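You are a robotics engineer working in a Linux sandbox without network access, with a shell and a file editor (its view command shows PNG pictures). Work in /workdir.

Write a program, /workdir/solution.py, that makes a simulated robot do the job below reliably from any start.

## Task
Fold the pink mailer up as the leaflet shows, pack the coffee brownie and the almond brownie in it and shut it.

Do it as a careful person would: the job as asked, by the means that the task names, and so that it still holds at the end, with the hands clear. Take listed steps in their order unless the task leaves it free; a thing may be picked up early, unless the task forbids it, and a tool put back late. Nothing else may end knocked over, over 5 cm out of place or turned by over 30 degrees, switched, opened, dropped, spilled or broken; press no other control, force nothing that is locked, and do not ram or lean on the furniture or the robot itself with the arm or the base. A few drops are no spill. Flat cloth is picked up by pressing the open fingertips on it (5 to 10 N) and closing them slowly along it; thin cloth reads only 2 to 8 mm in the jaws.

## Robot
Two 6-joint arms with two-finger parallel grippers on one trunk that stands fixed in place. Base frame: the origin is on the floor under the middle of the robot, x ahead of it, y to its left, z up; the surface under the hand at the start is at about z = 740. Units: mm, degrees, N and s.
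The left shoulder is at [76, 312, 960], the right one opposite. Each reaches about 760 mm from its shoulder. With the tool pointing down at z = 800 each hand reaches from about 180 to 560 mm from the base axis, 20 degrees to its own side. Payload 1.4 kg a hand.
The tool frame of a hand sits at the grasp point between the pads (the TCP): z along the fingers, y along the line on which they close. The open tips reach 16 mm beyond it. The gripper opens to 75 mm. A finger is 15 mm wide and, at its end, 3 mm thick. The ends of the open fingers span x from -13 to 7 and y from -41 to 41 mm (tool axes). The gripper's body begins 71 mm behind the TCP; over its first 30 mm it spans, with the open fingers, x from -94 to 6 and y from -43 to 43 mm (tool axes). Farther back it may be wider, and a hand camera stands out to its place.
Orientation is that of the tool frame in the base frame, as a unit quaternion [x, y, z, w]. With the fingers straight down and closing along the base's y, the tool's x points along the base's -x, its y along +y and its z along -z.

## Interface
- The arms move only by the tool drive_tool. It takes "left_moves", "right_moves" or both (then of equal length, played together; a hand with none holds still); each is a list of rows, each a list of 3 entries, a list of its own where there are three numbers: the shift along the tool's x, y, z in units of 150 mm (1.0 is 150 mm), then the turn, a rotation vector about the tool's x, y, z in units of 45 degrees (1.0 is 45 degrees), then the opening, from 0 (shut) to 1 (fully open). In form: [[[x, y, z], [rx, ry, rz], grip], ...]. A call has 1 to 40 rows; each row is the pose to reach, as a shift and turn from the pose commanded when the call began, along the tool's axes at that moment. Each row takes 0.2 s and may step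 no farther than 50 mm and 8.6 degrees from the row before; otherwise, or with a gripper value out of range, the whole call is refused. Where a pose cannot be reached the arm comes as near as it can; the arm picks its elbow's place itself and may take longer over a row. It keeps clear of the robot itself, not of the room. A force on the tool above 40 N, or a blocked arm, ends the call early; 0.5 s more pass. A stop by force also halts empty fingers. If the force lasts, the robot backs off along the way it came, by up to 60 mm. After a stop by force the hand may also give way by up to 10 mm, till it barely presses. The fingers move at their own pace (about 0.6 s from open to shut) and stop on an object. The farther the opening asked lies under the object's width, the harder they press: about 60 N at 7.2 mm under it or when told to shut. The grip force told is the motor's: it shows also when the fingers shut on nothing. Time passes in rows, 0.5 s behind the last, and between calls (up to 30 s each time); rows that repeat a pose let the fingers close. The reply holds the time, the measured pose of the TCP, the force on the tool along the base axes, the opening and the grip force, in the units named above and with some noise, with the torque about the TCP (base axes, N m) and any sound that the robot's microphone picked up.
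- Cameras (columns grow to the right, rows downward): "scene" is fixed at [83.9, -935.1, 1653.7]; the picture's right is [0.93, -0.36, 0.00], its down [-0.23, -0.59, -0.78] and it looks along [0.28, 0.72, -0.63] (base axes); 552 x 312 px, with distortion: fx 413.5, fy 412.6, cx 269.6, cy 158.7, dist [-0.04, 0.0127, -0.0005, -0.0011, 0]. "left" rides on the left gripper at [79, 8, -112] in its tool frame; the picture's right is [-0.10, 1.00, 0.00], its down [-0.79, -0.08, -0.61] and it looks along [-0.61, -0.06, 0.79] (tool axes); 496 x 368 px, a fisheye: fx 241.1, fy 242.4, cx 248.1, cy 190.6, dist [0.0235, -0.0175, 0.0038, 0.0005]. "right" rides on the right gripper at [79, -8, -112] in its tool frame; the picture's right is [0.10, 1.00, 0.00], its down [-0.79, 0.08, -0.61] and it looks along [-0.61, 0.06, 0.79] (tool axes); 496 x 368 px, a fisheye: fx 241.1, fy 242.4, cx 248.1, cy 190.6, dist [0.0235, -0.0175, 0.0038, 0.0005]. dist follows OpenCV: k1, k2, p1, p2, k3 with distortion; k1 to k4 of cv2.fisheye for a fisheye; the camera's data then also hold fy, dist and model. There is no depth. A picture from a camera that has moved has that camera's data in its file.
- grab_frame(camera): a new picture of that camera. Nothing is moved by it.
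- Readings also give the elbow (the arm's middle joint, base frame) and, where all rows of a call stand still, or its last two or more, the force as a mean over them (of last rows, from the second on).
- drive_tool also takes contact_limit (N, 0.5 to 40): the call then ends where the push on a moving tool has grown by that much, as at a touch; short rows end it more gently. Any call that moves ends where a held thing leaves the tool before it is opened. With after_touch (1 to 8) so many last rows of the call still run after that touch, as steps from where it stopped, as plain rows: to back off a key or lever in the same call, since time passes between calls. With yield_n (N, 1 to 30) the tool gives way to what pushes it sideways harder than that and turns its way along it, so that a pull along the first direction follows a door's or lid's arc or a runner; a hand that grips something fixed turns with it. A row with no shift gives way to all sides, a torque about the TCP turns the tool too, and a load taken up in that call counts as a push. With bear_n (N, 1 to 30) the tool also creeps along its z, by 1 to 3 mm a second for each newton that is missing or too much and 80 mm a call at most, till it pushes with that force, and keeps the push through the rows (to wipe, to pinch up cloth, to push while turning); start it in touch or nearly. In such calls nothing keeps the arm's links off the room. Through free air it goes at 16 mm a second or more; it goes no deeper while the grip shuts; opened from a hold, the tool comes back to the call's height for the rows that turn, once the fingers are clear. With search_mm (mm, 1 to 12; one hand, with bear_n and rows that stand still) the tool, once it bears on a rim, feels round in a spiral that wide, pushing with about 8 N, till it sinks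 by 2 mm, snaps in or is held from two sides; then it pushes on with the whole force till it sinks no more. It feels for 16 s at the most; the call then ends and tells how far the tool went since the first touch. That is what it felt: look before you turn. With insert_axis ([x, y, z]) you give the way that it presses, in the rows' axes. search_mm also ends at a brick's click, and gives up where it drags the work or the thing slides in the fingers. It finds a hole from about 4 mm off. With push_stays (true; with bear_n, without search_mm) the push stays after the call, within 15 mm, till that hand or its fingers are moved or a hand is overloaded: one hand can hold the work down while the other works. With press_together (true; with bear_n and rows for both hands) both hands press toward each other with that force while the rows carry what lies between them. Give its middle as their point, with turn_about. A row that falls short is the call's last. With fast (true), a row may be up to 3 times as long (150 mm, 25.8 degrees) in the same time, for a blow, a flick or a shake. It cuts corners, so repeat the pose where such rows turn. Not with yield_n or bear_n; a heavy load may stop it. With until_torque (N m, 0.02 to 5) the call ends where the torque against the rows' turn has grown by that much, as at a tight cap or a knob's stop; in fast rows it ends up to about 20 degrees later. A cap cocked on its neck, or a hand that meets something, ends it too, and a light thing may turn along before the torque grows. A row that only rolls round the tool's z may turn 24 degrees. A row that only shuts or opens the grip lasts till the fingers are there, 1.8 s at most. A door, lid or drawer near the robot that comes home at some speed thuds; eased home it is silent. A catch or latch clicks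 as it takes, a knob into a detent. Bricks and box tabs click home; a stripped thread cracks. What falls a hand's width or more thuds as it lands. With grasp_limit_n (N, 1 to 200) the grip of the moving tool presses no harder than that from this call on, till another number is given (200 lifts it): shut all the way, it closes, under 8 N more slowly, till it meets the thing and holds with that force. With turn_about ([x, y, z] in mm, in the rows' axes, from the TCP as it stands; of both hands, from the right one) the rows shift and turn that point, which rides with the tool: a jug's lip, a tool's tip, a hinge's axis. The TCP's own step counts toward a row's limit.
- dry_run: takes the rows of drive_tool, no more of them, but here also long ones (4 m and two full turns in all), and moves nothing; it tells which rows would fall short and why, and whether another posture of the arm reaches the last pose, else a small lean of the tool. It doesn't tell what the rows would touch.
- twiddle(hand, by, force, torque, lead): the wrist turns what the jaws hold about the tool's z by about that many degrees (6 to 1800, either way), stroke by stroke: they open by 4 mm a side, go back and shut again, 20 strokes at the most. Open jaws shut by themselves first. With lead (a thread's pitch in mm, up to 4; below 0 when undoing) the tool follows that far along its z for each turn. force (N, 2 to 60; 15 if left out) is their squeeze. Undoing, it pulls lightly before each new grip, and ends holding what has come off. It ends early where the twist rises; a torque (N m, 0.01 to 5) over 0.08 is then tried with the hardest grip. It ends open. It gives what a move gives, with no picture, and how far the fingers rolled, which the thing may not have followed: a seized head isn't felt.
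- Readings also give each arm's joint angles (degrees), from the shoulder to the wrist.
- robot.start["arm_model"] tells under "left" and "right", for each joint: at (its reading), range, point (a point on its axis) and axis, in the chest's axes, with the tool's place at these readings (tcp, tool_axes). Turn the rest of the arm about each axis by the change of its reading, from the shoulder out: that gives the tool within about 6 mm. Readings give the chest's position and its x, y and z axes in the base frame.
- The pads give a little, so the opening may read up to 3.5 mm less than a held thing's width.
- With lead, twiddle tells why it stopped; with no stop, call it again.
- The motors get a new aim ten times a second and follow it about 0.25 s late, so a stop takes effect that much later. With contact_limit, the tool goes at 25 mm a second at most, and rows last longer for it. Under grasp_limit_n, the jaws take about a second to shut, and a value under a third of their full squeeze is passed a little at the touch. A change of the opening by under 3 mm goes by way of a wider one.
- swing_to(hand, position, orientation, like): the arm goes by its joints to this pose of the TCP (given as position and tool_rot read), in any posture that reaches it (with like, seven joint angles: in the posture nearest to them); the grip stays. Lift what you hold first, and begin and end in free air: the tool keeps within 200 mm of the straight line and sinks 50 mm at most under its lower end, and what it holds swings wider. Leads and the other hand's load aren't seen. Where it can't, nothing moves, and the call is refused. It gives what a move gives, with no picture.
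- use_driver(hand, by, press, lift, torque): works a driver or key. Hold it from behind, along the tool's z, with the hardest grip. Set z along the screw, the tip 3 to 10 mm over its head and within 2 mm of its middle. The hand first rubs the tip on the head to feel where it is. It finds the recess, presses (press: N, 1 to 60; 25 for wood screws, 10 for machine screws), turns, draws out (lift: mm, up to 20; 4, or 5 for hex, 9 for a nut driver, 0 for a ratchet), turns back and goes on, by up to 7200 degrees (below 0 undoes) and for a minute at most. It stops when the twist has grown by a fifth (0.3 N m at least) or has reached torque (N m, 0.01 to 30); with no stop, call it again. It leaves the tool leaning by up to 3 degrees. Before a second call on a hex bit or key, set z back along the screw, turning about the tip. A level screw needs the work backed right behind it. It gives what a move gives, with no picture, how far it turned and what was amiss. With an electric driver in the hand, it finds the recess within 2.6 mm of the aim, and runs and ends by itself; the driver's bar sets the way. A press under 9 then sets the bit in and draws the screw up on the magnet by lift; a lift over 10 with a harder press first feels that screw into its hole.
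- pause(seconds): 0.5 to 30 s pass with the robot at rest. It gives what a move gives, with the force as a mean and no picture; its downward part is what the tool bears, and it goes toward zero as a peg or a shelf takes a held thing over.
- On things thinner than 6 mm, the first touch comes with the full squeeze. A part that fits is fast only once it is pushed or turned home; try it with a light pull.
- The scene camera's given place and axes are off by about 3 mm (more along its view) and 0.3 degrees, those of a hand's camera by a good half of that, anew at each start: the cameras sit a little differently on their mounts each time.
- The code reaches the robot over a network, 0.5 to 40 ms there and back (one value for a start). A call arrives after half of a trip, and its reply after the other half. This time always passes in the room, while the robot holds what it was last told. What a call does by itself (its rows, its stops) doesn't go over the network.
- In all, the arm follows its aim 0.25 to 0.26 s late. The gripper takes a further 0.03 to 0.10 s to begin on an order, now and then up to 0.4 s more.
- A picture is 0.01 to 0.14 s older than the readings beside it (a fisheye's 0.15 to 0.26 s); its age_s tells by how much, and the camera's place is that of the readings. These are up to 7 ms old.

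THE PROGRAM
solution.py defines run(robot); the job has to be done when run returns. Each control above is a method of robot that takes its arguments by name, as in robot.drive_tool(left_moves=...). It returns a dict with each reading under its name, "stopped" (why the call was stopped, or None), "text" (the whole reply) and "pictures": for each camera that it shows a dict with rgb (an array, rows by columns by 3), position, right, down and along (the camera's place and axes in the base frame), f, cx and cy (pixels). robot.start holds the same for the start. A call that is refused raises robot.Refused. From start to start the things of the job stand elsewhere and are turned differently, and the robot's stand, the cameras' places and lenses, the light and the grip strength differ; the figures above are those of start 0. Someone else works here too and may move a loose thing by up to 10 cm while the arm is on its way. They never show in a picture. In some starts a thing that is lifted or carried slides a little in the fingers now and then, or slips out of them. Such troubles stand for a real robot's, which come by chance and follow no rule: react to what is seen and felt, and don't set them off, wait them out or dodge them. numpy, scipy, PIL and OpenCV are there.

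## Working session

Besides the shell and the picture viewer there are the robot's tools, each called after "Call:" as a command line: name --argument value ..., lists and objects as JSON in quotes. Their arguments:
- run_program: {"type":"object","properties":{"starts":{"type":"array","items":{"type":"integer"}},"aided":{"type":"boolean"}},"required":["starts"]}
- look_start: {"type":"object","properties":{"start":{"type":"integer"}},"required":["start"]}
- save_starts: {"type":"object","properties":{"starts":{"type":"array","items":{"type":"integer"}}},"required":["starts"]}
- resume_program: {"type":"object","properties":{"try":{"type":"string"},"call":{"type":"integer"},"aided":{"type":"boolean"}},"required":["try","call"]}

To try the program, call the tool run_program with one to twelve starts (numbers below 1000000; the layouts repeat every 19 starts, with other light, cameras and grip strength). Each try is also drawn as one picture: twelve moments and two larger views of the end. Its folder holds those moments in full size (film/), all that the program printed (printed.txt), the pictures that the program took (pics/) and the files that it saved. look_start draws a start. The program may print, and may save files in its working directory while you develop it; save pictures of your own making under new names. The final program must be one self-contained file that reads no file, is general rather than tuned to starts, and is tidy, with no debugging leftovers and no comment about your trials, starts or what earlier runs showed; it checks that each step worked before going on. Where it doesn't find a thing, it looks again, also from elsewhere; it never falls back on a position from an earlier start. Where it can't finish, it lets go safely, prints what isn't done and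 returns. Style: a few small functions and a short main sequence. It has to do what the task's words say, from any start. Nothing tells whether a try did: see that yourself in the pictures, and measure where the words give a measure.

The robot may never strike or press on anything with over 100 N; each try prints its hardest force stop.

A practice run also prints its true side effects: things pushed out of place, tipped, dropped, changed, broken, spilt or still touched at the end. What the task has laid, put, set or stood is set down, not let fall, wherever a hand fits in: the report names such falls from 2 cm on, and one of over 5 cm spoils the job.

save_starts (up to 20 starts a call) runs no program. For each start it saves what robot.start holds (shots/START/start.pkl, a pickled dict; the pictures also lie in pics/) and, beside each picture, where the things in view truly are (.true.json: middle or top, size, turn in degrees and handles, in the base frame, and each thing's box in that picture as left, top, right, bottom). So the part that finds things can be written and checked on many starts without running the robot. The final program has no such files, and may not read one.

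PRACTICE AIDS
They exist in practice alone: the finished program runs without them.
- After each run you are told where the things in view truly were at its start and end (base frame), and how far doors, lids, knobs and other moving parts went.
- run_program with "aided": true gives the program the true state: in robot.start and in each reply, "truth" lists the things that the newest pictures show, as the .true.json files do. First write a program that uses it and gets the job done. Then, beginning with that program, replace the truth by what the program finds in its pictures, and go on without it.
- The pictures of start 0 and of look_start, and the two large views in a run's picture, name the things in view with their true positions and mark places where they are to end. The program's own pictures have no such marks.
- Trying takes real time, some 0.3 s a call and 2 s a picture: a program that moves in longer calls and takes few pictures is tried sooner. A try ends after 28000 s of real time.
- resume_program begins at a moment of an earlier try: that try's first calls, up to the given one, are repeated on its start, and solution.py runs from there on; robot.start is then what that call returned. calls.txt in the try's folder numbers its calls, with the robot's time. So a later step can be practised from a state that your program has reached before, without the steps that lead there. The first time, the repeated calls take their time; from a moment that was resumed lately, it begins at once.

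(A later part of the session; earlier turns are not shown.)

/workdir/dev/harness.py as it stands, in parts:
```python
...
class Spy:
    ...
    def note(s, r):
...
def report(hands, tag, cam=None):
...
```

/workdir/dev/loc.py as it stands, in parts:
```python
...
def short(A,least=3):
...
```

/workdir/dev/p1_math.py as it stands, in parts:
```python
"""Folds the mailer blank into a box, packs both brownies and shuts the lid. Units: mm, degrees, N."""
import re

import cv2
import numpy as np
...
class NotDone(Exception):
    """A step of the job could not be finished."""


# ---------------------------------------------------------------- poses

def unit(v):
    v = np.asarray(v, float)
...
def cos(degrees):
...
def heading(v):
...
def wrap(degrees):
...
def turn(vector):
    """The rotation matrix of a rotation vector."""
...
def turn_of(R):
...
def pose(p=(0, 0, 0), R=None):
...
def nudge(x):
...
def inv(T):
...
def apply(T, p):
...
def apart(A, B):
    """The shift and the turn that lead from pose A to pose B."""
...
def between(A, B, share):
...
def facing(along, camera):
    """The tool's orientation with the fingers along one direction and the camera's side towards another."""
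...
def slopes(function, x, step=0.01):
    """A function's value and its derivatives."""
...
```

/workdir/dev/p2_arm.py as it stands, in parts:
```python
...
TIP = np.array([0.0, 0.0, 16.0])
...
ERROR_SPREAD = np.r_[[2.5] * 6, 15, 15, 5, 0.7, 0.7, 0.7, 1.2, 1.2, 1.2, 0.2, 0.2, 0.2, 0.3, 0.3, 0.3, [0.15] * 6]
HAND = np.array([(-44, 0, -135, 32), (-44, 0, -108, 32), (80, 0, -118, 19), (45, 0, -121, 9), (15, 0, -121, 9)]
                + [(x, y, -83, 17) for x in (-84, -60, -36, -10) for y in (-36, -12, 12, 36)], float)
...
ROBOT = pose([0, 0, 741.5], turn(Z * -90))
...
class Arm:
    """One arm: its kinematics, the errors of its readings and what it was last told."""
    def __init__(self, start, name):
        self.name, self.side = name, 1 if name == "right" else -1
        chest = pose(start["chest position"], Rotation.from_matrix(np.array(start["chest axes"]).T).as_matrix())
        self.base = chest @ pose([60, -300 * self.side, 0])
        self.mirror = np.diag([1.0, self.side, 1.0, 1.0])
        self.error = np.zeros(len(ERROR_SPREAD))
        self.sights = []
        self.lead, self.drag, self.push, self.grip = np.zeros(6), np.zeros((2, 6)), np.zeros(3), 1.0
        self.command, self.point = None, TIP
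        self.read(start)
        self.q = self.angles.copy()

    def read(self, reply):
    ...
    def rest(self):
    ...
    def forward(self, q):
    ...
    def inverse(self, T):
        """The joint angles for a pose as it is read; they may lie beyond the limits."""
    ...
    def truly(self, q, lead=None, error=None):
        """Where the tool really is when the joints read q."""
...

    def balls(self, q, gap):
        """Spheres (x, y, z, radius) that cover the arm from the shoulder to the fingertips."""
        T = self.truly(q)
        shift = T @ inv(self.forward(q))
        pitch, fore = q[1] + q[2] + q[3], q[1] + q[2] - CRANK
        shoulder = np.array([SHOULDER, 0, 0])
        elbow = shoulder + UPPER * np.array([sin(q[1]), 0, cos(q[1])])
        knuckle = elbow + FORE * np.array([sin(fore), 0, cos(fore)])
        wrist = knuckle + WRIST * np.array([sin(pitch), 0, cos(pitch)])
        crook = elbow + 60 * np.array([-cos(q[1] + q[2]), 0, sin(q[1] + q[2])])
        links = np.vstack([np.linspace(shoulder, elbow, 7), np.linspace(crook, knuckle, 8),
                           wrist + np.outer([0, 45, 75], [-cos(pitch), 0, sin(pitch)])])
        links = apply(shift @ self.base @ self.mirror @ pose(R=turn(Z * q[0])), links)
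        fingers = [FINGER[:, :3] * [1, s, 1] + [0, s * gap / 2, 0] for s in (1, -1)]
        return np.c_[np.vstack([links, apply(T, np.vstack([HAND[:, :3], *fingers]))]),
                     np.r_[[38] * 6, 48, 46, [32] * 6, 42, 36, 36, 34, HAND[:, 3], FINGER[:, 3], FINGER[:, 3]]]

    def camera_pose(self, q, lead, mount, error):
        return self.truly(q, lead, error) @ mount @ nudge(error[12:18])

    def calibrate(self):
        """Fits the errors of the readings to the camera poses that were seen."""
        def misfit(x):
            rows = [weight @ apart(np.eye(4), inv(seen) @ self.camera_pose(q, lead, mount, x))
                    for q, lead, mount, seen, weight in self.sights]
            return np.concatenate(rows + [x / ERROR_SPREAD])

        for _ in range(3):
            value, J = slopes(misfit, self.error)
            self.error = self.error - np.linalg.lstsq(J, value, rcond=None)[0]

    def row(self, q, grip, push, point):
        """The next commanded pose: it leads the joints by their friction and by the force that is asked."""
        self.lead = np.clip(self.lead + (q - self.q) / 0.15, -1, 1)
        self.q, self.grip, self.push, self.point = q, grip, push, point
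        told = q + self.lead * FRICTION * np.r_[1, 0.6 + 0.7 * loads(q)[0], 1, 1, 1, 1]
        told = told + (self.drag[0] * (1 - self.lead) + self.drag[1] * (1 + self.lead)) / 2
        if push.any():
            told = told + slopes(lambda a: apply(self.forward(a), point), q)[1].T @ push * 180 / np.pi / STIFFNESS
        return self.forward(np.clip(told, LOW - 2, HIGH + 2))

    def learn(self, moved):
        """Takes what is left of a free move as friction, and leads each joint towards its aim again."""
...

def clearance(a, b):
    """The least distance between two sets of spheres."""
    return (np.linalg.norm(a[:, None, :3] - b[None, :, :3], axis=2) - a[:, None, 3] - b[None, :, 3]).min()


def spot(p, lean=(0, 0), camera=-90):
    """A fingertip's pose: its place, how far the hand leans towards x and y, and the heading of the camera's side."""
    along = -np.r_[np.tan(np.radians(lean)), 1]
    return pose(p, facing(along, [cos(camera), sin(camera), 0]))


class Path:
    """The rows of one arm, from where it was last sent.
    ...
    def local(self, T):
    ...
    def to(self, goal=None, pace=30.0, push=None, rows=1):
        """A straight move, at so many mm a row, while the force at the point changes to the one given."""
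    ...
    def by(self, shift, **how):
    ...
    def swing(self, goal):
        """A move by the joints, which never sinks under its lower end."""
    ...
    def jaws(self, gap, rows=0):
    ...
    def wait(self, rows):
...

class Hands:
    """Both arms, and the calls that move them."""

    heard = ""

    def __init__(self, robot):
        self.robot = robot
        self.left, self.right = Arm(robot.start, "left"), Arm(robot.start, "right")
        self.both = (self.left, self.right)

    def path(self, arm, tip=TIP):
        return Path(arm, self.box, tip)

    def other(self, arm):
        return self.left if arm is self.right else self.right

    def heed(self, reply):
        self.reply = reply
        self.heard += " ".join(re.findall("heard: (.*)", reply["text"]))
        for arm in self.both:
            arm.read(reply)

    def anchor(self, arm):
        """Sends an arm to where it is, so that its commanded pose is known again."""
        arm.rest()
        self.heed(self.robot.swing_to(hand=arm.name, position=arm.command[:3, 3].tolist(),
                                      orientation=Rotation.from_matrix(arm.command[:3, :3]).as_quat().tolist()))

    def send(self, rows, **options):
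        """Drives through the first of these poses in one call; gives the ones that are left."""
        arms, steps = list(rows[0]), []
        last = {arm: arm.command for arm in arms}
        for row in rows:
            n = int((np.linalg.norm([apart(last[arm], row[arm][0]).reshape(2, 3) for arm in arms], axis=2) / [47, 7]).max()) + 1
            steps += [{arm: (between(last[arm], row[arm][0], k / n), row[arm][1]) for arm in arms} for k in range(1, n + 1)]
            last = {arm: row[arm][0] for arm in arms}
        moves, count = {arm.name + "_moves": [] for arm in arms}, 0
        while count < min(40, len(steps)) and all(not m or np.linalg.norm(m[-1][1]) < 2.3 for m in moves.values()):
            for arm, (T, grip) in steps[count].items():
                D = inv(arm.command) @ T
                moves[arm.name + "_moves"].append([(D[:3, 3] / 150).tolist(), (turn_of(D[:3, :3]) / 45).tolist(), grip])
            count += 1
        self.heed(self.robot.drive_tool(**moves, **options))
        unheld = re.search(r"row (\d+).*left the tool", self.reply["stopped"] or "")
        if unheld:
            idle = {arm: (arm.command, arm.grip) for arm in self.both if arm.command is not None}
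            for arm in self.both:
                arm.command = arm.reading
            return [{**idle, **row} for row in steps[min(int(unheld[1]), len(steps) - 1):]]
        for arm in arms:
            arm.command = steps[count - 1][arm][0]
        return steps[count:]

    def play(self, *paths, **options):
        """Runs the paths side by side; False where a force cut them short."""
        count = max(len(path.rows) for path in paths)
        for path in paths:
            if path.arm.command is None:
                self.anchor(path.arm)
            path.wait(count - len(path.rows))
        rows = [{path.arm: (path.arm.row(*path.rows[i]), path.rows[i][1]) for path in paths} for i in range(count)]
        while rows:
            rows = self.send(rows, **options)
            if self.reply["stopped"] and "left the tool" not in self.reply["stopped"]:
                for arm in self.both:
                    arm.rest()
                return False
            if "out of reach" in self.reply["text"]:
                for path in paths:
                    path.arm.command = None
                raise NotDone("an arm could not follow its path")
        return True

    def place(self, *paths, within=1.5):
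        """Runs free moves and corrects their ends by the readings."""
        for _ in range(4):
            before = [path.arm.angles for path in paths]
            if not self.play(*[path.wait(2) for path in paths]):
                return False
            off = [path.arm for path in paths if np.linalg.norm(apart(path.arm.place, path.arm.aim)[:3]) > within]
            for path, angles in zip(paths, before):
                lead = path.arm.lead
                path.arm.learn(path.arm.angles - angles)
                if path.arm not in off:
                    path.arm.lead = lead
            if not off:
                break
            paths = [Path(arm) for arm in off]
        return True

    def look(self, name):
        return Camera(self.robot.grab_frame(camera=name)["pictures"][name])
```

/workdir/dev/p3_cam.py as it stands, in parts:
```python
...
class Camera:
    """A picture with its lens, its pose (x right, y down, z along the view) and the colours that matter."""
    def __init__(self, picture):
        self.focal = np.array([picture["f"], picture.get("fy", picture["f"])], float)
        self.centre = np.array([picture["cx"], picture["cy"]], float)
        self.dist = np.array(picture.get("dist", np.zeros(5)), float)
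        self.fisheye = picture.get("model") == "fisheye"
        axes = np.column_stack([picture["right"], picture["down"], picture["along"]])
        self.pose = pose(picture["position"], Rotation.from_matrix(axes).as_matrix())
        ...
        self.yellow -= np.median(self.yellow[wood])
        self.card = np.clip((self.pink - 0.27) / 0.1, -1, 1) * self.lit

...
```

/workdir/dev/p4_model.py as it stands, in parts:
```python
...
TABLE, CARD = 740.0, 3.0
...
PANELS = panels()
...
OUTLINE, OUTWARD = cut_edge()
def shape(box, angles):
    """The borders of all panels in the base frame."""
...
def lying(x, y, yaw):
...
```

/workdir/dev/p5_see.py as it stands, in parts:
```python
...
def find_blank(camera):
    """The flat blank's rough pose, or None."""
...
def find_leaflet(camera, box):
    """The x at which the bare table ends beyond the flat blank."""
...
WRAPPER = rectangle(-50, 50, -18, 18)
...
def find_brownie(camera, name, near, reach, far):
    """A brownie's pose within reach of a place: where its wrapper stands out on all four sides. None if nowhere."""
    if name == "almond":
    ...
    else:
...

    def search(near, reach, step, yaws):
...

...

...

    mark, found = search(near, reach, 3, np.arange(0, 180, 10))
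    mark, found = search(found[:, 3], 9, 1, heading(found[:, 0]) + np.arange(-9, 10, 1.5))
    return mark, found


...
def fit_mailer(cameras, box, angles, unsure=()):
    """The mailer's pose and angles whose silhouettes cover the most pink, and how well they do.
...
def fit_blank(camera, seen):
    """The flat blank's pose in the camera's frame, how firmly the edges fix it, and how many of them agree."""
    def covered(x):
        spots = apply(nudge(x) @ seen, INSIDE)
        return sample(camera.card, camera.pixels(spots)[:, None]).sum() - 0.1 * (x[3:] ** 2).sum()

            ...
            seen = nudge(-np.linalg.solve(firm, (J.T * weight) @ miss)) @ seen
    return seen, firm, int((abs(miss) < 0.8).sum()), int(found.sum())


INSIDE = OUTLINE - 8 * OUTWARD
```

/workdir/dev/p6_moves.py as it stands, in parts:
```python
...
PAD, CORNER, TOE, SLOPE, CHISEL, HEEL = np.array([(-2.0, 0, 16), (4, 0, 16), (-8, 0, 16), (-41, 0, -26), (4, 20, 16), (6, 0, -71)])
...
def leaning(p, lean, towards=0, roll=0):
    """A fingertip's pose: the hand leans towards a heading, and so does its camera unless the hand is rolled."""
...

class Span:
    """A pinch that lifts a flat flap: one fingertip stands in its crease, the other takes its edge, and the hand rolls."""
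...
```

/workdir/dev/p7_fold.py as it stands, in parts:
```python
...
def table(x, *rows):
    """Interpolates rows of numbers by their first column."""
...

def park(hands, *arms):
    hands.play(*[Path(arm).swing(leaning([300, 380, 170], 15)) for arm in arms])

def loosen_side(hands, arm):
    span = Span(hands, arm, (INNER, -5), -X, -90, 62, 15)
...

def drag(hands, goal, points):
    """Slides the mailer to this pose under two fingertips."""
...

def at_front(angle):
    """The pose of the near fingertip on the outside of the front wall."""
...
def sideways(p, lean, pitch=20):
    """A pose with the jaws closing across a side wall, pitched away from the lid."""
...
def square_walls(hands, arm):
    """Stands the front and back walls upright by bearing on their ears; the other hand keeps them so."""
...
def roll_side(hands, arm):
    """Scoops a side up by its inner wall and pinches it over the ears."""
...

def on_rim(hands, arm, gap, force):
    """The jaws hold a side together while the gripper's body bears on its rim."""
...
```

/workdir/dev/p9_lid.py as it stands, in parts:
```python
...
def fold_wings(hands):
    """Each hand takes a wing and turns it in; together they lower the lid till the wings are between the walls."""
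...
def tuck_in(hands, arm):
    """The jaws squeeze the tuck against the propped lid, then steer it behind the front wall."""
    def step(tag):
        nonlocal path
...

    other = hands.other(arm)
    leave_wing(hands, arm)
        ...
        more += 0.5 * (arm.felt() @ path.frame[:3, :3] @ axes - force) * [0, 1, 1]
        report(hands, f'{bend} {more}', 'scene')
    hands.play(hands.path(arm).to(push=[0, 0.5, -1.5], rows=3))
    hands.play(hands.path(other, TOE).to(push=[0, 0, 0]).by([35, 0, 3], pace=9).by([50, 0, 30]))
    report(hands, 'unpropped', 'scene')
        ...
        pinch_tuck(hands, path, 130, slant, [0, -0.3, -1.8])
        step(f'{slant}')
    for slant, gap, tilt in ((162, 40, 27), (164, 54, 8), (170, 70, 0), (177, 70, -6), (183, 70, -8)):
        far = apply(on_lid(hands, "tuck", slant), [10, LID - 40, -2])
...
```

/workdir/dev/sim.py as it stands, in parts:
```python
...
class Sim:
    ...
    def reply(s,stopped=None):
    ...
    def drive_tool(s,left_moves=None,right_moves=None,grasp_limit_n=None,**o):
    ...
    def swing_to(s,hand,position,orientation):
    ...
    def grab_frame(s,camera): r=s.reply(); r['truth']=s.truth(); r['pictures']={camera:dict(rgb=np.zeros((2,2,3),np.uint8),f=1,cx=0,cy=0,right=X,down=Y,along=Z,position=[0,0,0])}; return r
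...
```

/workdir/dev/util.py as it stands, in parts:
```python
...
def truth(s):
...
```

```bash
cd /workdir; python3 - <<'E'
def sub(f,a,b,n=1):
    s=open(f).read(); assert a in s,(f,a); open(f,'w').write(s.replace(a,b) if n==0 else s.replace(a,b,n))
sub('dev/p1_math.py','''    """A step of the job could not be finished."""
''','''    """A step of the job could not be finished."""


class Bumped(NotDone):
    """A force cut a move short."""
''')
s=open('dev/p2_arm.py').read()
a=s.index('class Hands:')
s=s[:a]+'''class Hands:
    """Both arms, the calls that move them, and what is known of the things on the table."""

    def __init__(self, robot):
        self.robot, self.heard = robot, ""
        self.both = self.left, self.right = Arm(robot.start, "left"), Arm(robot.start, "right")
        self.box, self.angles, self.brownies, self.far = None, dict.fromkeys(PANELS, 0), {}, None

    def path(self, arm, tip=TIP):
        return Path(arm, self.box, tip)

    def other(self, arm):
        return self.left if arm is self.right else self.right

    def nearest(self, p):
        return self.right if p[1] < 0 else self.left

    def heed(self, reply):
        self.reply = reply
        self.heard += " ".join(re.findall("heard: (.*)", reply["text"]))
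        for arm in self.both:
            arm.read(reply)

    def anchor(self, arm):
        """Sends an arm to where it is, so that its commanded pose is known again."""
        arm.command = arm.reading
        self.heed(self.robot.swing_to(hand=arm.name, position=arm.command[:3, 3].tolist(),
                                      orientation=Rotation.from_matrix(arm.command[:3, :3]).as_quat().tolist()))

    def send(self, rows, **options):
        """Drives through the first of these poses in one call; gives the ones that are left."""
        arms, steps = list(rows[0]), []
        for arm in arms:
            if arm.command is None:
                self.anchor(arm)
        last = {arm: arm.command for arm in arms}
        for row in rows:
            n = int((np.linalg.norm([apart(last[arm], row[arm][0]).reshape(2, 3) for arm in arms], axis=2) / [47, 7]).max()) + 1
            steps += [{arm: (between(last[arm], row[arm][0], k / n), row[arm][1]) for arm in arms} for k in range(1, n + 1)]
            last = {arm: row[arm][0] for arm in arms}
        moves, count = {arm.name + "_moves": [] for arm in arms}, 0
        while count < min(40, len(steps)) and all(not m or np.linalg.norm(m[-1][1]) < 2.3 for m in moves.values()):
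            for arm, (T, grip) in steps[count].items():
                D = inv(arm.command) @ T
                moves[arm.name + "_moves"].append([(D[:3, 3] / 150).tolist(), (turn_of(D[:3, :3]) / 45).tolist(), grip])
            count += 1
        self.heed(self.robot.drive_tool(**moves, **options))
        stopped = self.reply["stopped"] or ""
        unheld = re.search(r"row (\\d+).*left the tool", stopped)
        if unheld:
            idle = {arm: (arm.command, arm.grip) for arm in self.both if arm.command is not None}
            for arm in self.both:
                arm.command = arm.reading
            return [{**idle, **row} for row in steps[min(int(unheld[1]), len(steps) - 1):]]
        if stopped:
            for arm in self.both:
                arm.rest()
            raise Bumped(stopped)
        for arm in arms:
            arm.command = None if "out of reach" in self.reply["text"] else steps[count - 1][arm][0]
        return steps[count:]

    def play(self, *paths, **options):
        """Runs the paths side by side."""
        count = max(len(path.rows) for path in paths)
        for path in paths:
            path.wait(count - len(path.rows))
        rows = [{path.arm: (path.arm.row(*path.rows[i]), path.rows[i][1]) for path in paths} for i in range(count)]
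        while rows:
            rows = self.send(rows, **options)

    def place(self, *paths, within=1.5):
        """Runs free moves and corrects their ends by the readings."""
        for _ in range(4):
            before = [path.arm.angles for path in paths]
            self.play(*[path.wait(2) for path in paths])
            off = [path.arm for path in paths if np.linalg.norm(apart(path.arm.place, path.arm.aim)[:3]) > within]
            for path, angles in zip(paths, before):
                lead = path.arm.lead
                path.arm.learn(path.arm.angles - angles)
                if path.arm not in off:
                    path.arm.lead = lead
            if not off:
                break
            paths = [Path(arm) for arm in off]

    def look(self, arm=None):
        """A picture from an arm's camera, with the pose at which it really is; else from the scene camera."""
        name = arm.name if arm else "scene"
        self.heed(self.robot.grab_frame(camera=name))
        camera = Camera(self.reply["pictures"][name])
        if arm:
            arm.mount = inv(arm.reading) @ camera.pose
            camera.pose = arm.camera_pose(arm.angles, arm.lead, arm.error)
        return camera


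'''
s=s.replace('''    def camera_pose(self, q, lead, mount, error):
        return self.truly(q, lead, error) @ mount @ nudge(error[12:18])
''','''    def camera_pose(self, q, lead, error):
        return self.truly(q, lead, error) @ self.mount @ nudge(error[12:18])
''')
a=s.index('    def calibrate(self):'); b=s.index('    def row(self')
s=s[:a]+'''    def calibrate(self, seen, spread):
        """Fits the errors of the readings to the camera poses that were seen, if this new one agrees with the others."""
        def misfit(x):
            rows = [weight @ apart(np.eye(4), inv(T) @ self.camera_pose(q, lead, x)) for q, lead, T, weight in sights]
            return np.concatenate(rows + [x / ERROR_SPREAD])

        sights, error = self.sights + [(self.angles, self.lead, seen, np.linalg.cholesky(np.linalg.inv(spread)).T)], self.error
        for _ in range(3):
            value, J = slopes(misfit, error)
            error = error - np.linalg.lstsq(J, value, rcond=None)[0]
        self.misfit = (misfit(error) ** 2).sum()
        if self.misfit < 30 + 20 * len(sights):
            self.sights, self.error = sights, error

'''+s[b:]
s=s.replace("self.command, self.point = None, TIP","self.command, self.mount, self.point = None, None, TIP")
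a=s.index('    def balls(self'); b=s.index('    def camera_pose'); balls=s[a:b]; s=s[:a]+s[b:]
a=s.index('HAND = np'); b=s.index('FLIP = '); consts=s[a:b]; s=s[:a]+s[b:]
a=s.index('def clearance'); b=s.index('def spot'); clear=s[a:b]; s=s[:a]+s[b:]
open('dev/p2_arm.py','w').write(s)
open('dev/spheres.py','w').write(consts+'\n'.join(l[4:] for l in balls.split('\n'))+'Arm.balls = balls\n'+clear)
sub('dev/p3_cam.py','''        self.card = np.clip((self.pink - 0.27) / 0.1, -1, 1) * self.lit''','''        glare = np.clip((rgb[..., 0] - 235) / 15, 0, 1)
        self.card = np.clip((self.pink + 0.1 * glare - 0.27) / 0.1, -1, 1) * self.lit''')
s=open('dev/p5_see.py').read()
s=s.replace('''    mark, found = search(near, reach, 3, np.arange(0, 180, 10))
    mark, found = search(found[:, 3], 9, 1, heading(found[:, 0]) + np.arange(-9, 10, 1.5))
    return mark, found
''','''    _, found = search(near, reach, 3, np.arange(0, 180, 10))
    mark, found = search(found[:, 3], 9, 1, heading(found[:, 0]) + np.arange(-9, 10, 1.5))
    note(name, 'mark', round(float(mark), 2))
    return found if mark > (0.14 if camera.fisheye else 0.09) else None
''').replace("    return seen, firm, int((abs(miss) < 0.8).sum()), int(found.sum())\n\n\nINSIDE = OUTLINE - 8 * OUTWARD\n","""    note('edges', (abs(miss) < 0.8).sum(), 'of', found.sum())
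    if (abs(miss) < 0.8).sum() < max(200, 0.7 * found.sum()):
        return None
    return seen, 8 * np.linalg.inv(firm) + np.diag([0.4, 0.4, 0.4, 0.1, 0.1, 0.1]) ** 2


""").replace('''"""The flat blank's pose in the camera's frame, how firmly the edges fix it, and how many of them agree."""''','''"""The flat blank's pose in the camera's frame and its covariance; None where too few edges agree."""''').replace("spots = apply(nudge(x) @ seen, INSIDE)","spots = apply(nudge(x) @ seen, OUTLINE - 8 * OUTWARD)")
open('dev/p5_see.py','w').write(s)
s=open('dev/p6_moves.py').read()
s=s.replace('''class Span:''','''def withdraw(hands):
    """Lets go, and draws the hands that are low back along their fingers and up."""
    paths = [Path(arm).jaws(arm.gap + 14, 3).to(push=[0, 0, 0]) for arm in hands.both if arm.place[2, 3] < TABLE + 215]
    if paths:
        hands.play(*[path.by(-path.T[:3, 2] * 60, pace=15).by(Z * 50) for path in paths])


class Span:''')
open('dev/p6_moves.py','w').write(s+'\n\n')
s=open('dev/p7_fold.py').read()
a=s.index('def park('); b=s.index('def loosen_side'); s=s[:a]+s[b:]
a=s.index('def drag('); b=s.index('def at_front'); s=s[:a]+s[b:]
a=s.index('def on_rim(')
s=s[:a]+'''def press_rim(hands, arm, gap, force, lean=0):
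    """The jaws hold a side together while the gripper's body bears on its rim."""
    path = hands.path(arm, HEEL).to(sideways([95.5, -42, 66], lean, 48), push=-Z * min(force, 14), pace=8)
    hands.play(path.jaws(gap, 2).to(push=-Z * force).wait(3))
    report(hands, f'rim {gap} {force} {lean}', 'scene')


def lock_side(hands, arm, holder=None):
    """Presses a rolled side home; True where its tabs were heard to click."""
    hands.heard = ""
    hands.play(hands.path(arm, HEEL).jaws(16).to(sideways([95.5, -42, 66], 0, 48), push=-Z * 10, pace=8).wait(3))
    press_rim(hands, arm, 7, 14)
    if holder:
        hands.play(hands.path(arm, HEEL).jaws(10.2, 3))
        hands.play(hands.path(holder, SLOPE).to(push=[0, 0, 0]).by(Z * 14, pace=6).by([50, 0, 50]))
    for lean, force in ((0, 27), (-3, 27), (-3, 28), (-6, 28), (0, 30), (-3, 30)):
        with suppress(Bumped):
            if "click" not in hands.heard:
                press_rim(hands, arm, 10.2, force, lean)
            press_rim(hands, arm, 7, 14, lean)
        if "click" in hands.heard:
            return True
    return False


def let_go(hands, *arms):
    hands.play(*[hands.path(arm, HEEL).jaws(34, 3).to(push=[0, 0, 0]).by([0, -20, 90], pace=20) for arm in arms])
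    report(hands, 'free', 'scene')


'''
open('dev/p7_fold.py','w').write(s)
sub('dev/p1_math.py','import re\n','import re\nfrom contextlib import suppress\n')
s=open('dev/p9_lid.py').read()
a=s.index('    def step(tag):'); b=s.index('    other = hands.other(arm)'); s=s[:a]+s[b:]
s=s.replace("        step(f'{slant}')\n","").replace("        report(hands, f'{bend} {more}', 'scene')\n","").replace("    hands.play(hands.path(arm).to(push=[0, 0.5, -1.5], rows=3))\n","    report(hands, f'tuck folded {more}', 'scene')\n    hands.play(hands.path(arm).to(push=[0, 0.5, -1.5], rows=3))\n")
open('dev/p9_lid.py','w').write(s+'\n\n')
E
cat > dev/p6z_look.py <<'E'
# ---------------------------------------------------------------- looking and sliding

SURVEY = leaning([178, -15, 210], 15)
VIEWS = [SURVEY, spot([60, 0, 150]), spot([150, 20, 110], (27, 0), -25), leaning([190, 30, 110], 50, 0, -90),
         spot([40, -50, 110], (0, -31)), spot([-30, 60, 100], (17, -11), -105), spot([90, 100, 110], (6, -6), 10),
         leaning([150, 0, 130], 35, 0, 170), spot([120, -30, 100], (-11, 6), -63)]


def over_mailer(hands):
    """A frame at the mailer, square to the robot and within easy reach of both arms."""
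    return pose([*np.clip(hands.box[:2, 3], [340, -60], [435, 60]), 0]) @ ROBOT


def park(hands, *arms):
    hands.play(*[Path(arm).jaws(0).swing(leaning([340, 360, 220], 15)) for arm in arms])


def stand_aside(hands, *arms):
    hands.play(*[Path(arm).jaws(0).swing(spot([510, -10, 240], camera=160)) for arm in arms])


def see_table(hands):
    """Finds the flat blank, the leaflet and the brownies."""
    stand_aside(hands, *hands.both)
    for arm in (None, None, *hands.both):
        if arm:
            park(hands, arm)
        camera = hands.look(arm)
        box = find_blank(camera)
        if box is not None:
            hands.box = fit_mailer([camera], box, hands.angles)[0]
            hands.far = find_leaflet(camera, hands.box)
            hands.brownies = {name: find_brownie(camera, name, [450, 0], 620, hands.far) for name in ("almond", "coffee")}
            return
    raise NotDone("the mailer was not found")


def calibrate(hands):
    """Learns the errors of both arms' readings from how their cameras see the flat blank."""
    see_table(hands)
    for _ in range(3):
        box = hands.box
        for arm in hands.both:
            arm.sights, arm.error = [], arm.error * 0
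            for view in VIEWS:
                hands.place(Path(arm, over_mailer(hands)).swing(view).wait(1), within=3)
                camera = hands.look(arm)
                fit = fit_blank(camera, inv(camera.pose) @ box)
                if fit:
                    arm.calibrate(box @ inv(fit[0]), fit[1])
                    note(arm.name, 'misfit', round(arm.misfit), 'change', apart(camera.pose, box @ inv(fit[0])))
            hands.play(Path(arm).by(Z * 90))
            stand_aside(hands, arm)
        see_table(hands)
        moved = apart(box, hands.box)
        if np.linalg.norm(moved * [1, 1, 0, 0, 0, 3]) < 5 and min(len(arm.sights) for arm in hands.both) >= 5:
            return
    raise NotDone("the hands' cameras did not get a steady view of the blank")


def locate(hands, expected=None, arms=None):
    """Looks at the mailer from both sides and measures its pose and its angles, above all those that should have changed."""
    arms, expected = arms or hands.both, expected or {}
    unsure = list(expected)
    for _ in range(3):
        frame = over_mailer(hands)
        hands.play(*[Path(arm, frame).jaws(0).swing(SURVEY).wait(2) for arm in arms])
        hands.box, hands.angles, fit = fit_mailer([hands.look(arm) for arm in arms], hands.box, {**hands.angles, **expected}, unsure)
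        note('fit', round(float(fit), 2))
        if fit > 0.7 and np.linalg.norm(apart(frame, over_mailer(hands))[:2]) < 60:
            return
        unsure, expected = [name for name in PANELS if name != "floor"], {}
    raise NotDone("the mailer was lost from sight")


def reaching(arm, p, outward=18):
    """A fingertip on a point of the base frame: the hand leans outward and, the farther off that is, towards its shoulder."""
    home = (arm.base[:2, 3] - p[:2])[::-1] * [-arm.side, 1]
    lean = unit(home) * np.interp(np.linalg.norm(home), (430, 690), (0, 46)) + [outward, 0]
    return spot(apply(inv(ROBOT), p) * [arm.side, 1, 1], lean, 0)


def slide(hands, trails, force=6):
    """Presses a fingertip on the first point of each arm's trail and draws what is under it along."""
    def ends(step):
        return [step(Path(arm), reaching(arm, trail[0])) for arm, trail in trails.items()]

    hands.place(*ends(lambda path, T: path.jaws(0).swing(pose([20, 0, 90]) @ T).to(pose(Z * 25) @ T).to(pose(Z * 8) @ T, pace=9)), within=3)
    hands.play(*ends(lambda path, T: path.to(T, pace=1.5).to(push=-Z * force).wait(1)))
    paths = [Path(arm) for arm in trails]
    for path in paths:
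        for p in trails[path.arm][1:]:
            step = (reaching(path.arm, p) - path.T)[:3, 3]
            path.to(reaching(path.arm, p), push=force * (0.5 * step / (np.linalg.norm(step) + 0.5) - Z))
    hands.play(*[path.wait(2) for path in paths])
    paths = [Path(arm) for arm in trails]
    hands.play(*[path.by((path.T - path.local(path.arm.place))[:3, 3] * [1, 1, 0], pace=5).wait(2) for path in paths])
    report(hands, 'slid')
    paths = [Path(arm) for arm in trails]
    hands.play(*[path.to(path.local(path.arm.place), push=-Z * force).to(push=[0, 0, 0]).by([20, 0, 90]) for path in paths])


def far_end(hands, box):
    """The least x of the leaning leaflet's foot that leaves room for the mailer at this pose."""
    return (np.vstack(shape(box, hands.angles)) - Z * TABLE).dot([1, 0, -0.5]).max()


def bring(hands, x, yaw=-90):
    """Slides and turns the mailer to this place straight ahead, stroke by stroke and clear of the leaflet."""
    for _ in range(8):
        miss = wrap(yaw - heading(hands.box[:, 0]))
        if abs(miss) < 4 and abs(hands.box[0, 3] - x) < 10 and abs(hands.box[1, 3]) < 20:
            return
        stroke = miss / np.ceil(abs(miss) / 62 + 1e-6)
        goal = lying(x if stroke == miss else max(x, hands.box[0, 3] - 20), 0, heading(hands.box[:, 0]) + stroke)
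        count = int((np.linalg.norm(apart(hands.box, goal)[:2]) + 2 * abs(stroke)) / 9) + 3
        poses = [between(hands.box, goal, share) for share in np.linspace(0, 1, count)]
        limit = max(hands.far - 8, far_end(hands, hands.box))
        poses = [pose(-X * max(0, far_end(hands, T) - limit)) @ T for T in poses]
        across = hands.box[:3, :3].T @ turn(Z * -stroke / 2) @ Y * (128 if hands.angles["back"] > 30 else 112)
        try:
            slide(hands, {arm: [apply(T, Z * CARD / 2 - across * arm.side) for T in poses] for arm in hands.both})
            hands.box = poses[-1]
        except Bumped:
            withdraw(hands)
        locate(hands)
    raise NotDone("the mailer could not be slid into place")


E
cat > dev/p8_pack.py <<'E'
# ---------------------------------------------------------------- the brownies

def viewing(arm, p):
    """A pose from which the hand's camera looks down on a point of the table."""
    target = apply(inv(ROBOT), [p[0], p[1], TABLE]) * [arm.side, 1, 1]
    out = target - [300, 60, 0]
    eye = target + unit(out) * (np.clip(np.linalg.norm(out) - 70, 190, 420) - np.linalg.norm(out)) + Z * 370
    R = turn(np.cross(Z, unit(out)) * 13) @ facing(target - eye, -out)
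    return pose(eye - R @ [80, 0, -134], R)


def find(hands, name):
    """Looks for a brownie where it was last seen, then all over the table."""
    last, side = hands.brownies[name], -1 if name == "almond" else 1
    places = [] if last is None else [last[:2, 3]]
    for place in places + [(x, y * side) for y in (350, 20, -350) for x in (480, 300, 620)]:
        arm = hands.nearest(place)
        if hands.other(arm).place[1, 3] * arm.side < 280:
            park(hands, hands.other(arm))
        hands.play(Path(arm).jaws(0).swing(viewing(arm, place)).wait(2))
        hands.brownies[name] = find_brownie(hands.look(arm), name, place, 260, hands.far)
        if hands.brownies[name] is not None:
            return hands.brownies[name]
    raise NotDone(f"the {name} brownie was not found")


def grasps(arm, brownie, leans):
    """The best way to take a brownie across its width with one of these leans: its frame and the lean. None if out of reach."""
    def mark(frame, lean):
        path = Path(arm, frame, PAD)
        tools = [path.frame @ T @ path.tool for T in (leaning([0, 0, 9], lean), above(lean))]
        trunk = min(max(x - 210, z - 905) for T in tools for x, _, z in apply(T, [(80, 0, -118), (-80, 0, -85), (-44, 0, -170)]))
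        return min(*map(arm.room, tools), trunk, 12) - abs(lean) / 8

    best = max(((brownie @ pose(R=turn(Z * flip)), lean) for flip in (0, 180) for lean in leans), key=lambda way: mark(*way))
    return best if mark(*best) > -abs(best[1]) / 8 else None


def above(lean):
    return leaning([0, 0, 34], lean) @ pose(-Z * 55)


def pick(hands, arm, name, leans):
    """Takes a brownie, after a last look from close above, and lifts it a little. Gives the hand's lean, or None."""
    for _ in range(3):
        brownie = hands.brownies[name]
        way = grasps(arm, brownie, leans)
        if way is None:
            return None
        hands.place(Path(arm, way[0], PAD).jaws(75).swing(above(way[1])).wait(1), within=3)
        found = find_brownie(hands.look(arm), name, brownie[:, 3], 130, hands.far)
        if found is None:
            return None
        hands.brownies[name] = found
        if np.linalg.norm(apart(brownie, found)[:2]) < 15 and abs(found[:, 0] @ brownie[:, 0]) > cos(12):
            break
    else:
        return None
    frame, lean = found @ pose(R=turn(Z * 180 * (found[:, 0] @ way[0][:, 0] < 0))), way[1]
    hands.place(Path(arm, frame, PAD).to(leaning([0, 0, 30], lean), pace=15), within=2.5)
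    hands.play(Path(arm, frame, PAD).to(leaning([0, 0, 9], lean), pace=5).wait(1).jaws(0, 9), grasp_limit_n=20)
    report(hands, 'gripped')
    hands.play(Path(arm, frame, PAD).by(Z * 16, pace=8, push=Z * 1.2).wait(1))
    report(hands, 'lifted', 'scene')
    return lean if 34 < arm.gap < 46 else None


def set_down(hands, arm, frame, down):
    hands.play(Path(arm, frame, PAD).to(down, push=-Z * 2, pace=4).wait(2))
    report(hands, 'down', 'scene')
    hands.play(Path(arm, frame, PAD).jaws(46, 4).to(push=[0, 0, 0]).by(Z * 25, pace=8).by([0, -down[1, 3] / 2 * (frame is not ROBOT), 70], pace=18))


def clear_away(hands, name, leans=(0, 15, -15, 30, -30, 45)):
    """Sees to it that a brownie lies out of the way of the folding, and within easy reach."""
    for _ in range(6):
        brownie = find(hands, name)
        arm = hands.nearest(brownie[:, 3] - hands.box[:, 3])
        clear = max(400, 25 - (apply(hands.box, OUTLINE)[:, 1] * arm.side).min())
        if (apply(brownie, np.pad(WRAPPER, ((0, 0), (0, 1))))[:, 1] * -arm.side).min() > clear and grasps(arm, brownie, [0]):
            return
        others = [T[:2, 3] for key, T in hands.brownies.items() if key != name and T is not None]
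        goal = next(p for p in (np.array([x, -arm.side * (clear + 45)]) for x in (385, 520, 250)) if all(np.linalg.norm(p - q) > 120 for q in others))
        try:
            if grasps(arm, brownie, leans) is None:
                way = goal - brownie[:2, 3]
                trail = np.linspace(0, min(220, np.linalg.norm(way)), 25)[:, None] * [*unit(way), 0] + brownie[:3, 3] + Z * 18.5
                slide(hands, {arm: trail}, 4)
                hands.brownies[name] = pose(trail[-1] - trail[0]) @ brownie
            elif (lean := pick(hands, arm, name, leans)) is not None:
                down = leaning([abs(goal[1]), goal[0], 8], lean, -90)
                hands.place(Path(arm, ROBOT, PAD).swing(pose(Z * 17) @ down), within=4)
                set_down(hands, arm, ROBOT, down)
                hands.brownies[name] = lying(*goal, 0)
            else:
                withdraw(hands)
        except Bumped:
            withdraw(hands)
    raise NotDone(f"the {name} brownie could not be moved out of the way")


def is_packed(hands, brownie):
    return (abs(apply(inv(hands.box) @ brownie, np.pad(WRAPPER, ((0, 0), (0, 1))))[:, :2]) < [84, 60]).all()


def pack(hands, name, v):
    """Lays a brownie lengthwise in the box, so far behind its middle."""
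    down = spot([0, v, 11], camera=0)
    for _ in range(5):
        brownie = find(hands, name)
        if is_packed(hands, brownie):
            return
        arm = hands.nearest(brownie[:, 3] - hands.box[:, 3])
        try:
            if grasps(arm, brownie, [0]) is None:
                clear_away(hands, name)
            elif pick(hands, arm, name, [0]) is not None:
                hands.play(hands.path(arm, PAD).swing(pose([230, -20 - v, 14]) @ down).to(pose([175, -20 - v, 82]) @ down, pace=22))
                hands.place(hands.path(arm, PAD).to(pose([0, -v / 3, 82]) @ down, pace=25), within=2.5)
                hands.play(hands.path(arm, PAD).to(pose(Z * 30) @ down, pace=12).to(pose(Z * 14) @ down, pace=8))
                if arm.gap > 34:
                    set_down(hands, arm, hands.box, down)
                hands.brownies[name] = hands.box @ pose(Y * v)
        except Bumped:
            pass
        withdraw(hands)
        locate(hands)
    raise NotDone(f"the {name} brownie is not in the box")


E
cat > dev/p9z_main.py <<'E'
# ---------------------------------------------------------------- the job

WORK = 435
SIDE_WALL = ("outer", "rim", "inner")


def bend(hands, step, arm, expected, least):
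    """Repeats a step till the panels that it bends are seen to stand at this angle at least."""
    for _ in range(3):
        try:
            step(hands, arm)
        except Bumped:
            withdraw(hands)
        locate(hands, expected)
        if min(hands.angles[name] for name in expected) > least:
            return
    raise NotDone(f"step {step.__name__} did not bend the card far enough")


def clear_table(hands):
    for name in hands.brownies:
        clear_away(hands, name)
    locate(hands)


def bring_for_back(hands, room):
    """The back wall is worked where that much room is left before the leaflet; turned a little where it is far off."""
    x = min(hands.far - room, WORK - 10)
    bring(hands, x, -90 - np.clip((x - 385) / 4, 0, 10))


def begin_back(hands):
    if hands.far < 630:
        bring(hands, hands.far - 290, -55)
    else:
        bring_for_back(hands, 312)
    bend(hands, loosen_back, hands.right, {"back": 20}, 11)
    bring_for_back(hands, 312)
    bend(hands, start_back, hands.right, {"back": 45}, 30)


def raise_back(hands):
    if hands.box[0, 3] < 375:
        bring_for_back(hands, 228)
    bend(hands, finish_back, hands.right, {"back": 73}, 62)
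    bring(hands, WORK)


def raise_front(hands):
    for arm in hands.both:
        bend(hands, loosen_side, arm, {("inner", arm.side): 18}, 9)
    bend(hands, loosen_front, hands.right, {"front": 16}, 9)
    bend(hands, push_front, hands.right, {"front": 74}, 58)


def turn_ears(hands):
    for arm in hands.both:
        bend(hands, fold_ears, arm, {("front ear", arm.side): 85, ("back ear", arm.side): 85}, 60)


def raise_side(hands, arm, first):
    """Rolls a side up till it clicks, and keeps hold of it."""
    for _ in range(3):
        try:
            if first:
                square_walls(hands, arm)
            roll_side(hands, arm)
            if lock_side(hands, arm, hands.other(arm) if first else None):
                hands.angles.update({"front": 85, "back": 85, **{(name, arm.side): 90 for name in SIDE_WALL}})
                return
            let_go(hands, arm)
        except Bumped:
            pass
        withdraw(hands)
        locate(hands, {(name, arm.side): 60 for name in SIDE_WALL})
    raise NotDone(f"the {arm.name} side wall did not click home")


def raise_sides(hands):
    raise_side(hands, hands.right, True)
    locate(hands, arms=[hands.left])
    raise_side(hands, hands.left, False)
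    let_go(hands, *hands.both)
    locate(hands)


def pack_both(hands):
    pack(hands, "almond", 25)
    pack(hands, "coffee", -22)


def shut_lid(hands):
    locate(hands)
    fold_wings(hands)
    tuck_in(hands, hands.right)
    hands.angles.update({"back": 88, ("wing", 1): 90, ("wing", -1): 90})
    locate(hands, {"lid": 90, "tuck": 88})


STEPS = (calibrate, clear_table, begin_back, raise_back, raise_front, turn_ears, raise_sides, pack_both, shut_lid)


def run(robot):
    hands = Hands(robot)
    try:
        for step in STEPS:
            step(hands)
    except (NotDone, robot.Refused) as trouble:
        print(f"Not done, from {step.__name__} on: {trouble}")
E
cat > dev/chain.py <<'E'
"""kinematic dry run: trunk, limit, arm-arm clearance, leaflet need, the low zone, and hand-panel nearness"""
import sys,glob; sys.path.insert(0,'/workdir/dev')
from util import *
def program(extra=''):
    G={}; exec(compile(''.join(open(f).read() for f in sorted(glob.glob('/workdir/dev/p[0-9]*_*.py')))+open('/workdir/dev/spheres.py').read()+extra,'prog','exec'),G)
    G.update(report=lambda *a,**k:None,note=lambda *a:None); return G
class Fake:
    start=start(17)
def rig(G):
    H=G['Hands']; W={}
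    def reset(): W.clear(); W.update(told=999,arms=999,trunk=999,limit=99,far=0,table=99,low=[],t=0,at={})
    def play(self,*paths,**o):
        n=max(len(p.rows) for p in paths)
        for p in paths: p.wait(n-len(p.rows))
        f=sys._getframe(1)
        while f.f_code.co_name in('place','play','<lambda>'): f=f.f_back
        for i in range(n):
            for p in paths:
                a=p.arm; a.told=a.inverse(a.row(*p.rows[i])); a.angles=a.q; a.gap=a.grip*75 if a.grip or o.get('grasp_limit_n')!=20 and a.gap!=40 else 40; a.reading=a.forward(a.q)
            lim=min(min((p.arm.q-G['LOW']).min(),(G['HIGH']-p.arm.q).min(),p.arm.q[2]-21) for p in paths); v=dict(limit=lim)
            if i%2==0 or i==n-1:
                B=[a.balls(a.q,a.grip*75) for a in self.both]; A=np.vstack([b[7:] for b in B])
                v.update(told=G['clearance'](*[a.balls(getattr(a,'told',a.q),a.grip*75) for a in self.both]),arms=G['clearance'](*B),
                   trunk=(np.linalg.norm(np.maximum(0,abs(A[:,:3]-[10,0,820])-[150,445,35]),axis=1)-A[:,3]).min(),table=(A[:,2]-A[:,3]-740)[A[:,3]>3].min())
                W['far']=max(W['far'],(A[:,0]+A[:,3]/.875-(A[:,2]-740)*.554)[abs(A[:,1])-A[:,3]<300].max(initial=0)); W['low'].append(A[A[:,2]-A[:,3]<772])
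            for k in v:
                if v[k]<W[k]: W[k]=v[k]; W['at'][k]=f'{f.f_code.co_name}:{f.f_lineno-f.f_code.co_firstlineno}.{i}/{n}'
        W['t']+=n*.2+.5; self.heard='click'
    H.play=play; H.place=lambda self,*p,**k: play(self,*p); G['Arm'].felt=lambda a:a.push; H.look=lambda *a: None
    def fresh(x,y,yaw,angles,st=None):
        if st: Fake.start=st
        h=H(Fake); h.box=G['pose']([x,y,741.5],G['turn'](G['Z']*yaw)); h.angles={n:angles.get(n,angles.get(n[0],0)) for n in G['PANELS']}
        reset()
        if not st: h.play(*[G['Path'](a,G['over_mailer'](h)).jaws(0).swing(G['SURVEY']) for a in h.both]); reset()
        return h
    return fresh,W,reset
def line(W,far):
    return f"t{W['t']:.0f} "+(f"far+{W['far']-far:.0f} " if W['far']>far-5 else '')+' '.join(f"{k}={W[k]:.0f}@{W['at'][k]}" for k,l in dict(told=14,arms=10,trunk=28,limit=.01,table=2).items() if W[k]<l)
FOOT=[698,770,704,654,716,769,822,642,752,592,675,708,613,722,768,708,817,700,610]
def whole(s):
    G=program(); fresh,W,reset=rig(G); T=truth(s); m=T['pink mailer']; h=fresh(*m['centre'][:2],m['yaw'],{},start(s)); h.far=FOOT[s]
    h.brownies={n:G['lying'](*T[n+' brownie']['centre'][:2],T[n+' brownie']['yaw']) for n in('almond','coffee')}
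    G['see_table']=lambda h:G['stand_aside'](h,*h.both); G['fit_blank']=lambda *a:None; G['find_brownie']=lambda c,n,*a:h.brownies[n]
    G['fit_mailer']=lambda c,b,a,u=():(b,a,1)
    class C: pose=np.eye(4)
    G['Hands'].look=lambda *a:C; out=[]
    def cal(h):
        G['stand_aside'](h,*h.both)
        for a in h.both:
            for v in G['VIEWS']: h.place(G['Path'](a,G['over_mailer'](h)).swing(v))
            h.play(G['Path'](a).by(G['Z']*90)); G['stand_aside'](h,a)
    total=0
    for step in (cal,)+G['STEPS'][1:]:
        reset()
        try: step(h)
        except G['NotDone'] as e: out.append(f'   {step.__name__} NOTDONE {e}')
        l=line(W,h.far); total+=W['t']
        if len(l.split())>1: out.append(f'   {step.__name__} {l}')
    return f'{s} F{h.far} t{total:.0f}\n'+'\n'.join(out)
if __name__=='__main__':
    import multiprocessing as mp
    with mp.Pool(2) as p:
        for l in p.imap(whole,map(int,sys.argv[1:])): print(l)
E
time python3 dev/chain.py 17 9 14 16 18 6
```

```text
17 F700 t639
   cal t96 limit=0@cal:4.1/3
   clear_table t55 limit=-7@find:8.25/33
   pack_both t72 limit=-7@pack:13.7/8
9 F592 t649
   cal t97 limit=0@cal:4.2/3
   clear_table t30 limit=0@find:8.21/25
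   begin_back t80 trunk=-4@slide:6.4/9
   turn_ears t76 far+-1 
   pack_both t76 limit=-7@pack:13.7/8
14 F768 t650
   cal t97 limit=-7@cal:3.15/16
   clear_table t36 limit=-7@find:8.28/33
   pack_both t76 limit=-7@pack:13.7/8
16 F817 t648
   cal t97 limit=-7@cal:3.15/16
   clear_table t55 limit=-7@find:8.20/25
   pack_both t74 limit=-7@pack:13.7/8
18 F610 t658
   clear_table t48 limit=0@find:8.18/22
   pack_both t72 limit=-7@pack:13.7/8
6 F822 t641
   cal t98 limit=0@cal:4.1/3
   clear_table t53 limit=-7@find:8.23/30
   pack_both t72 limit=-7@pack:13.7/8
real	0m25.282s
user	0m49.064s
sys	0m0.195s
```

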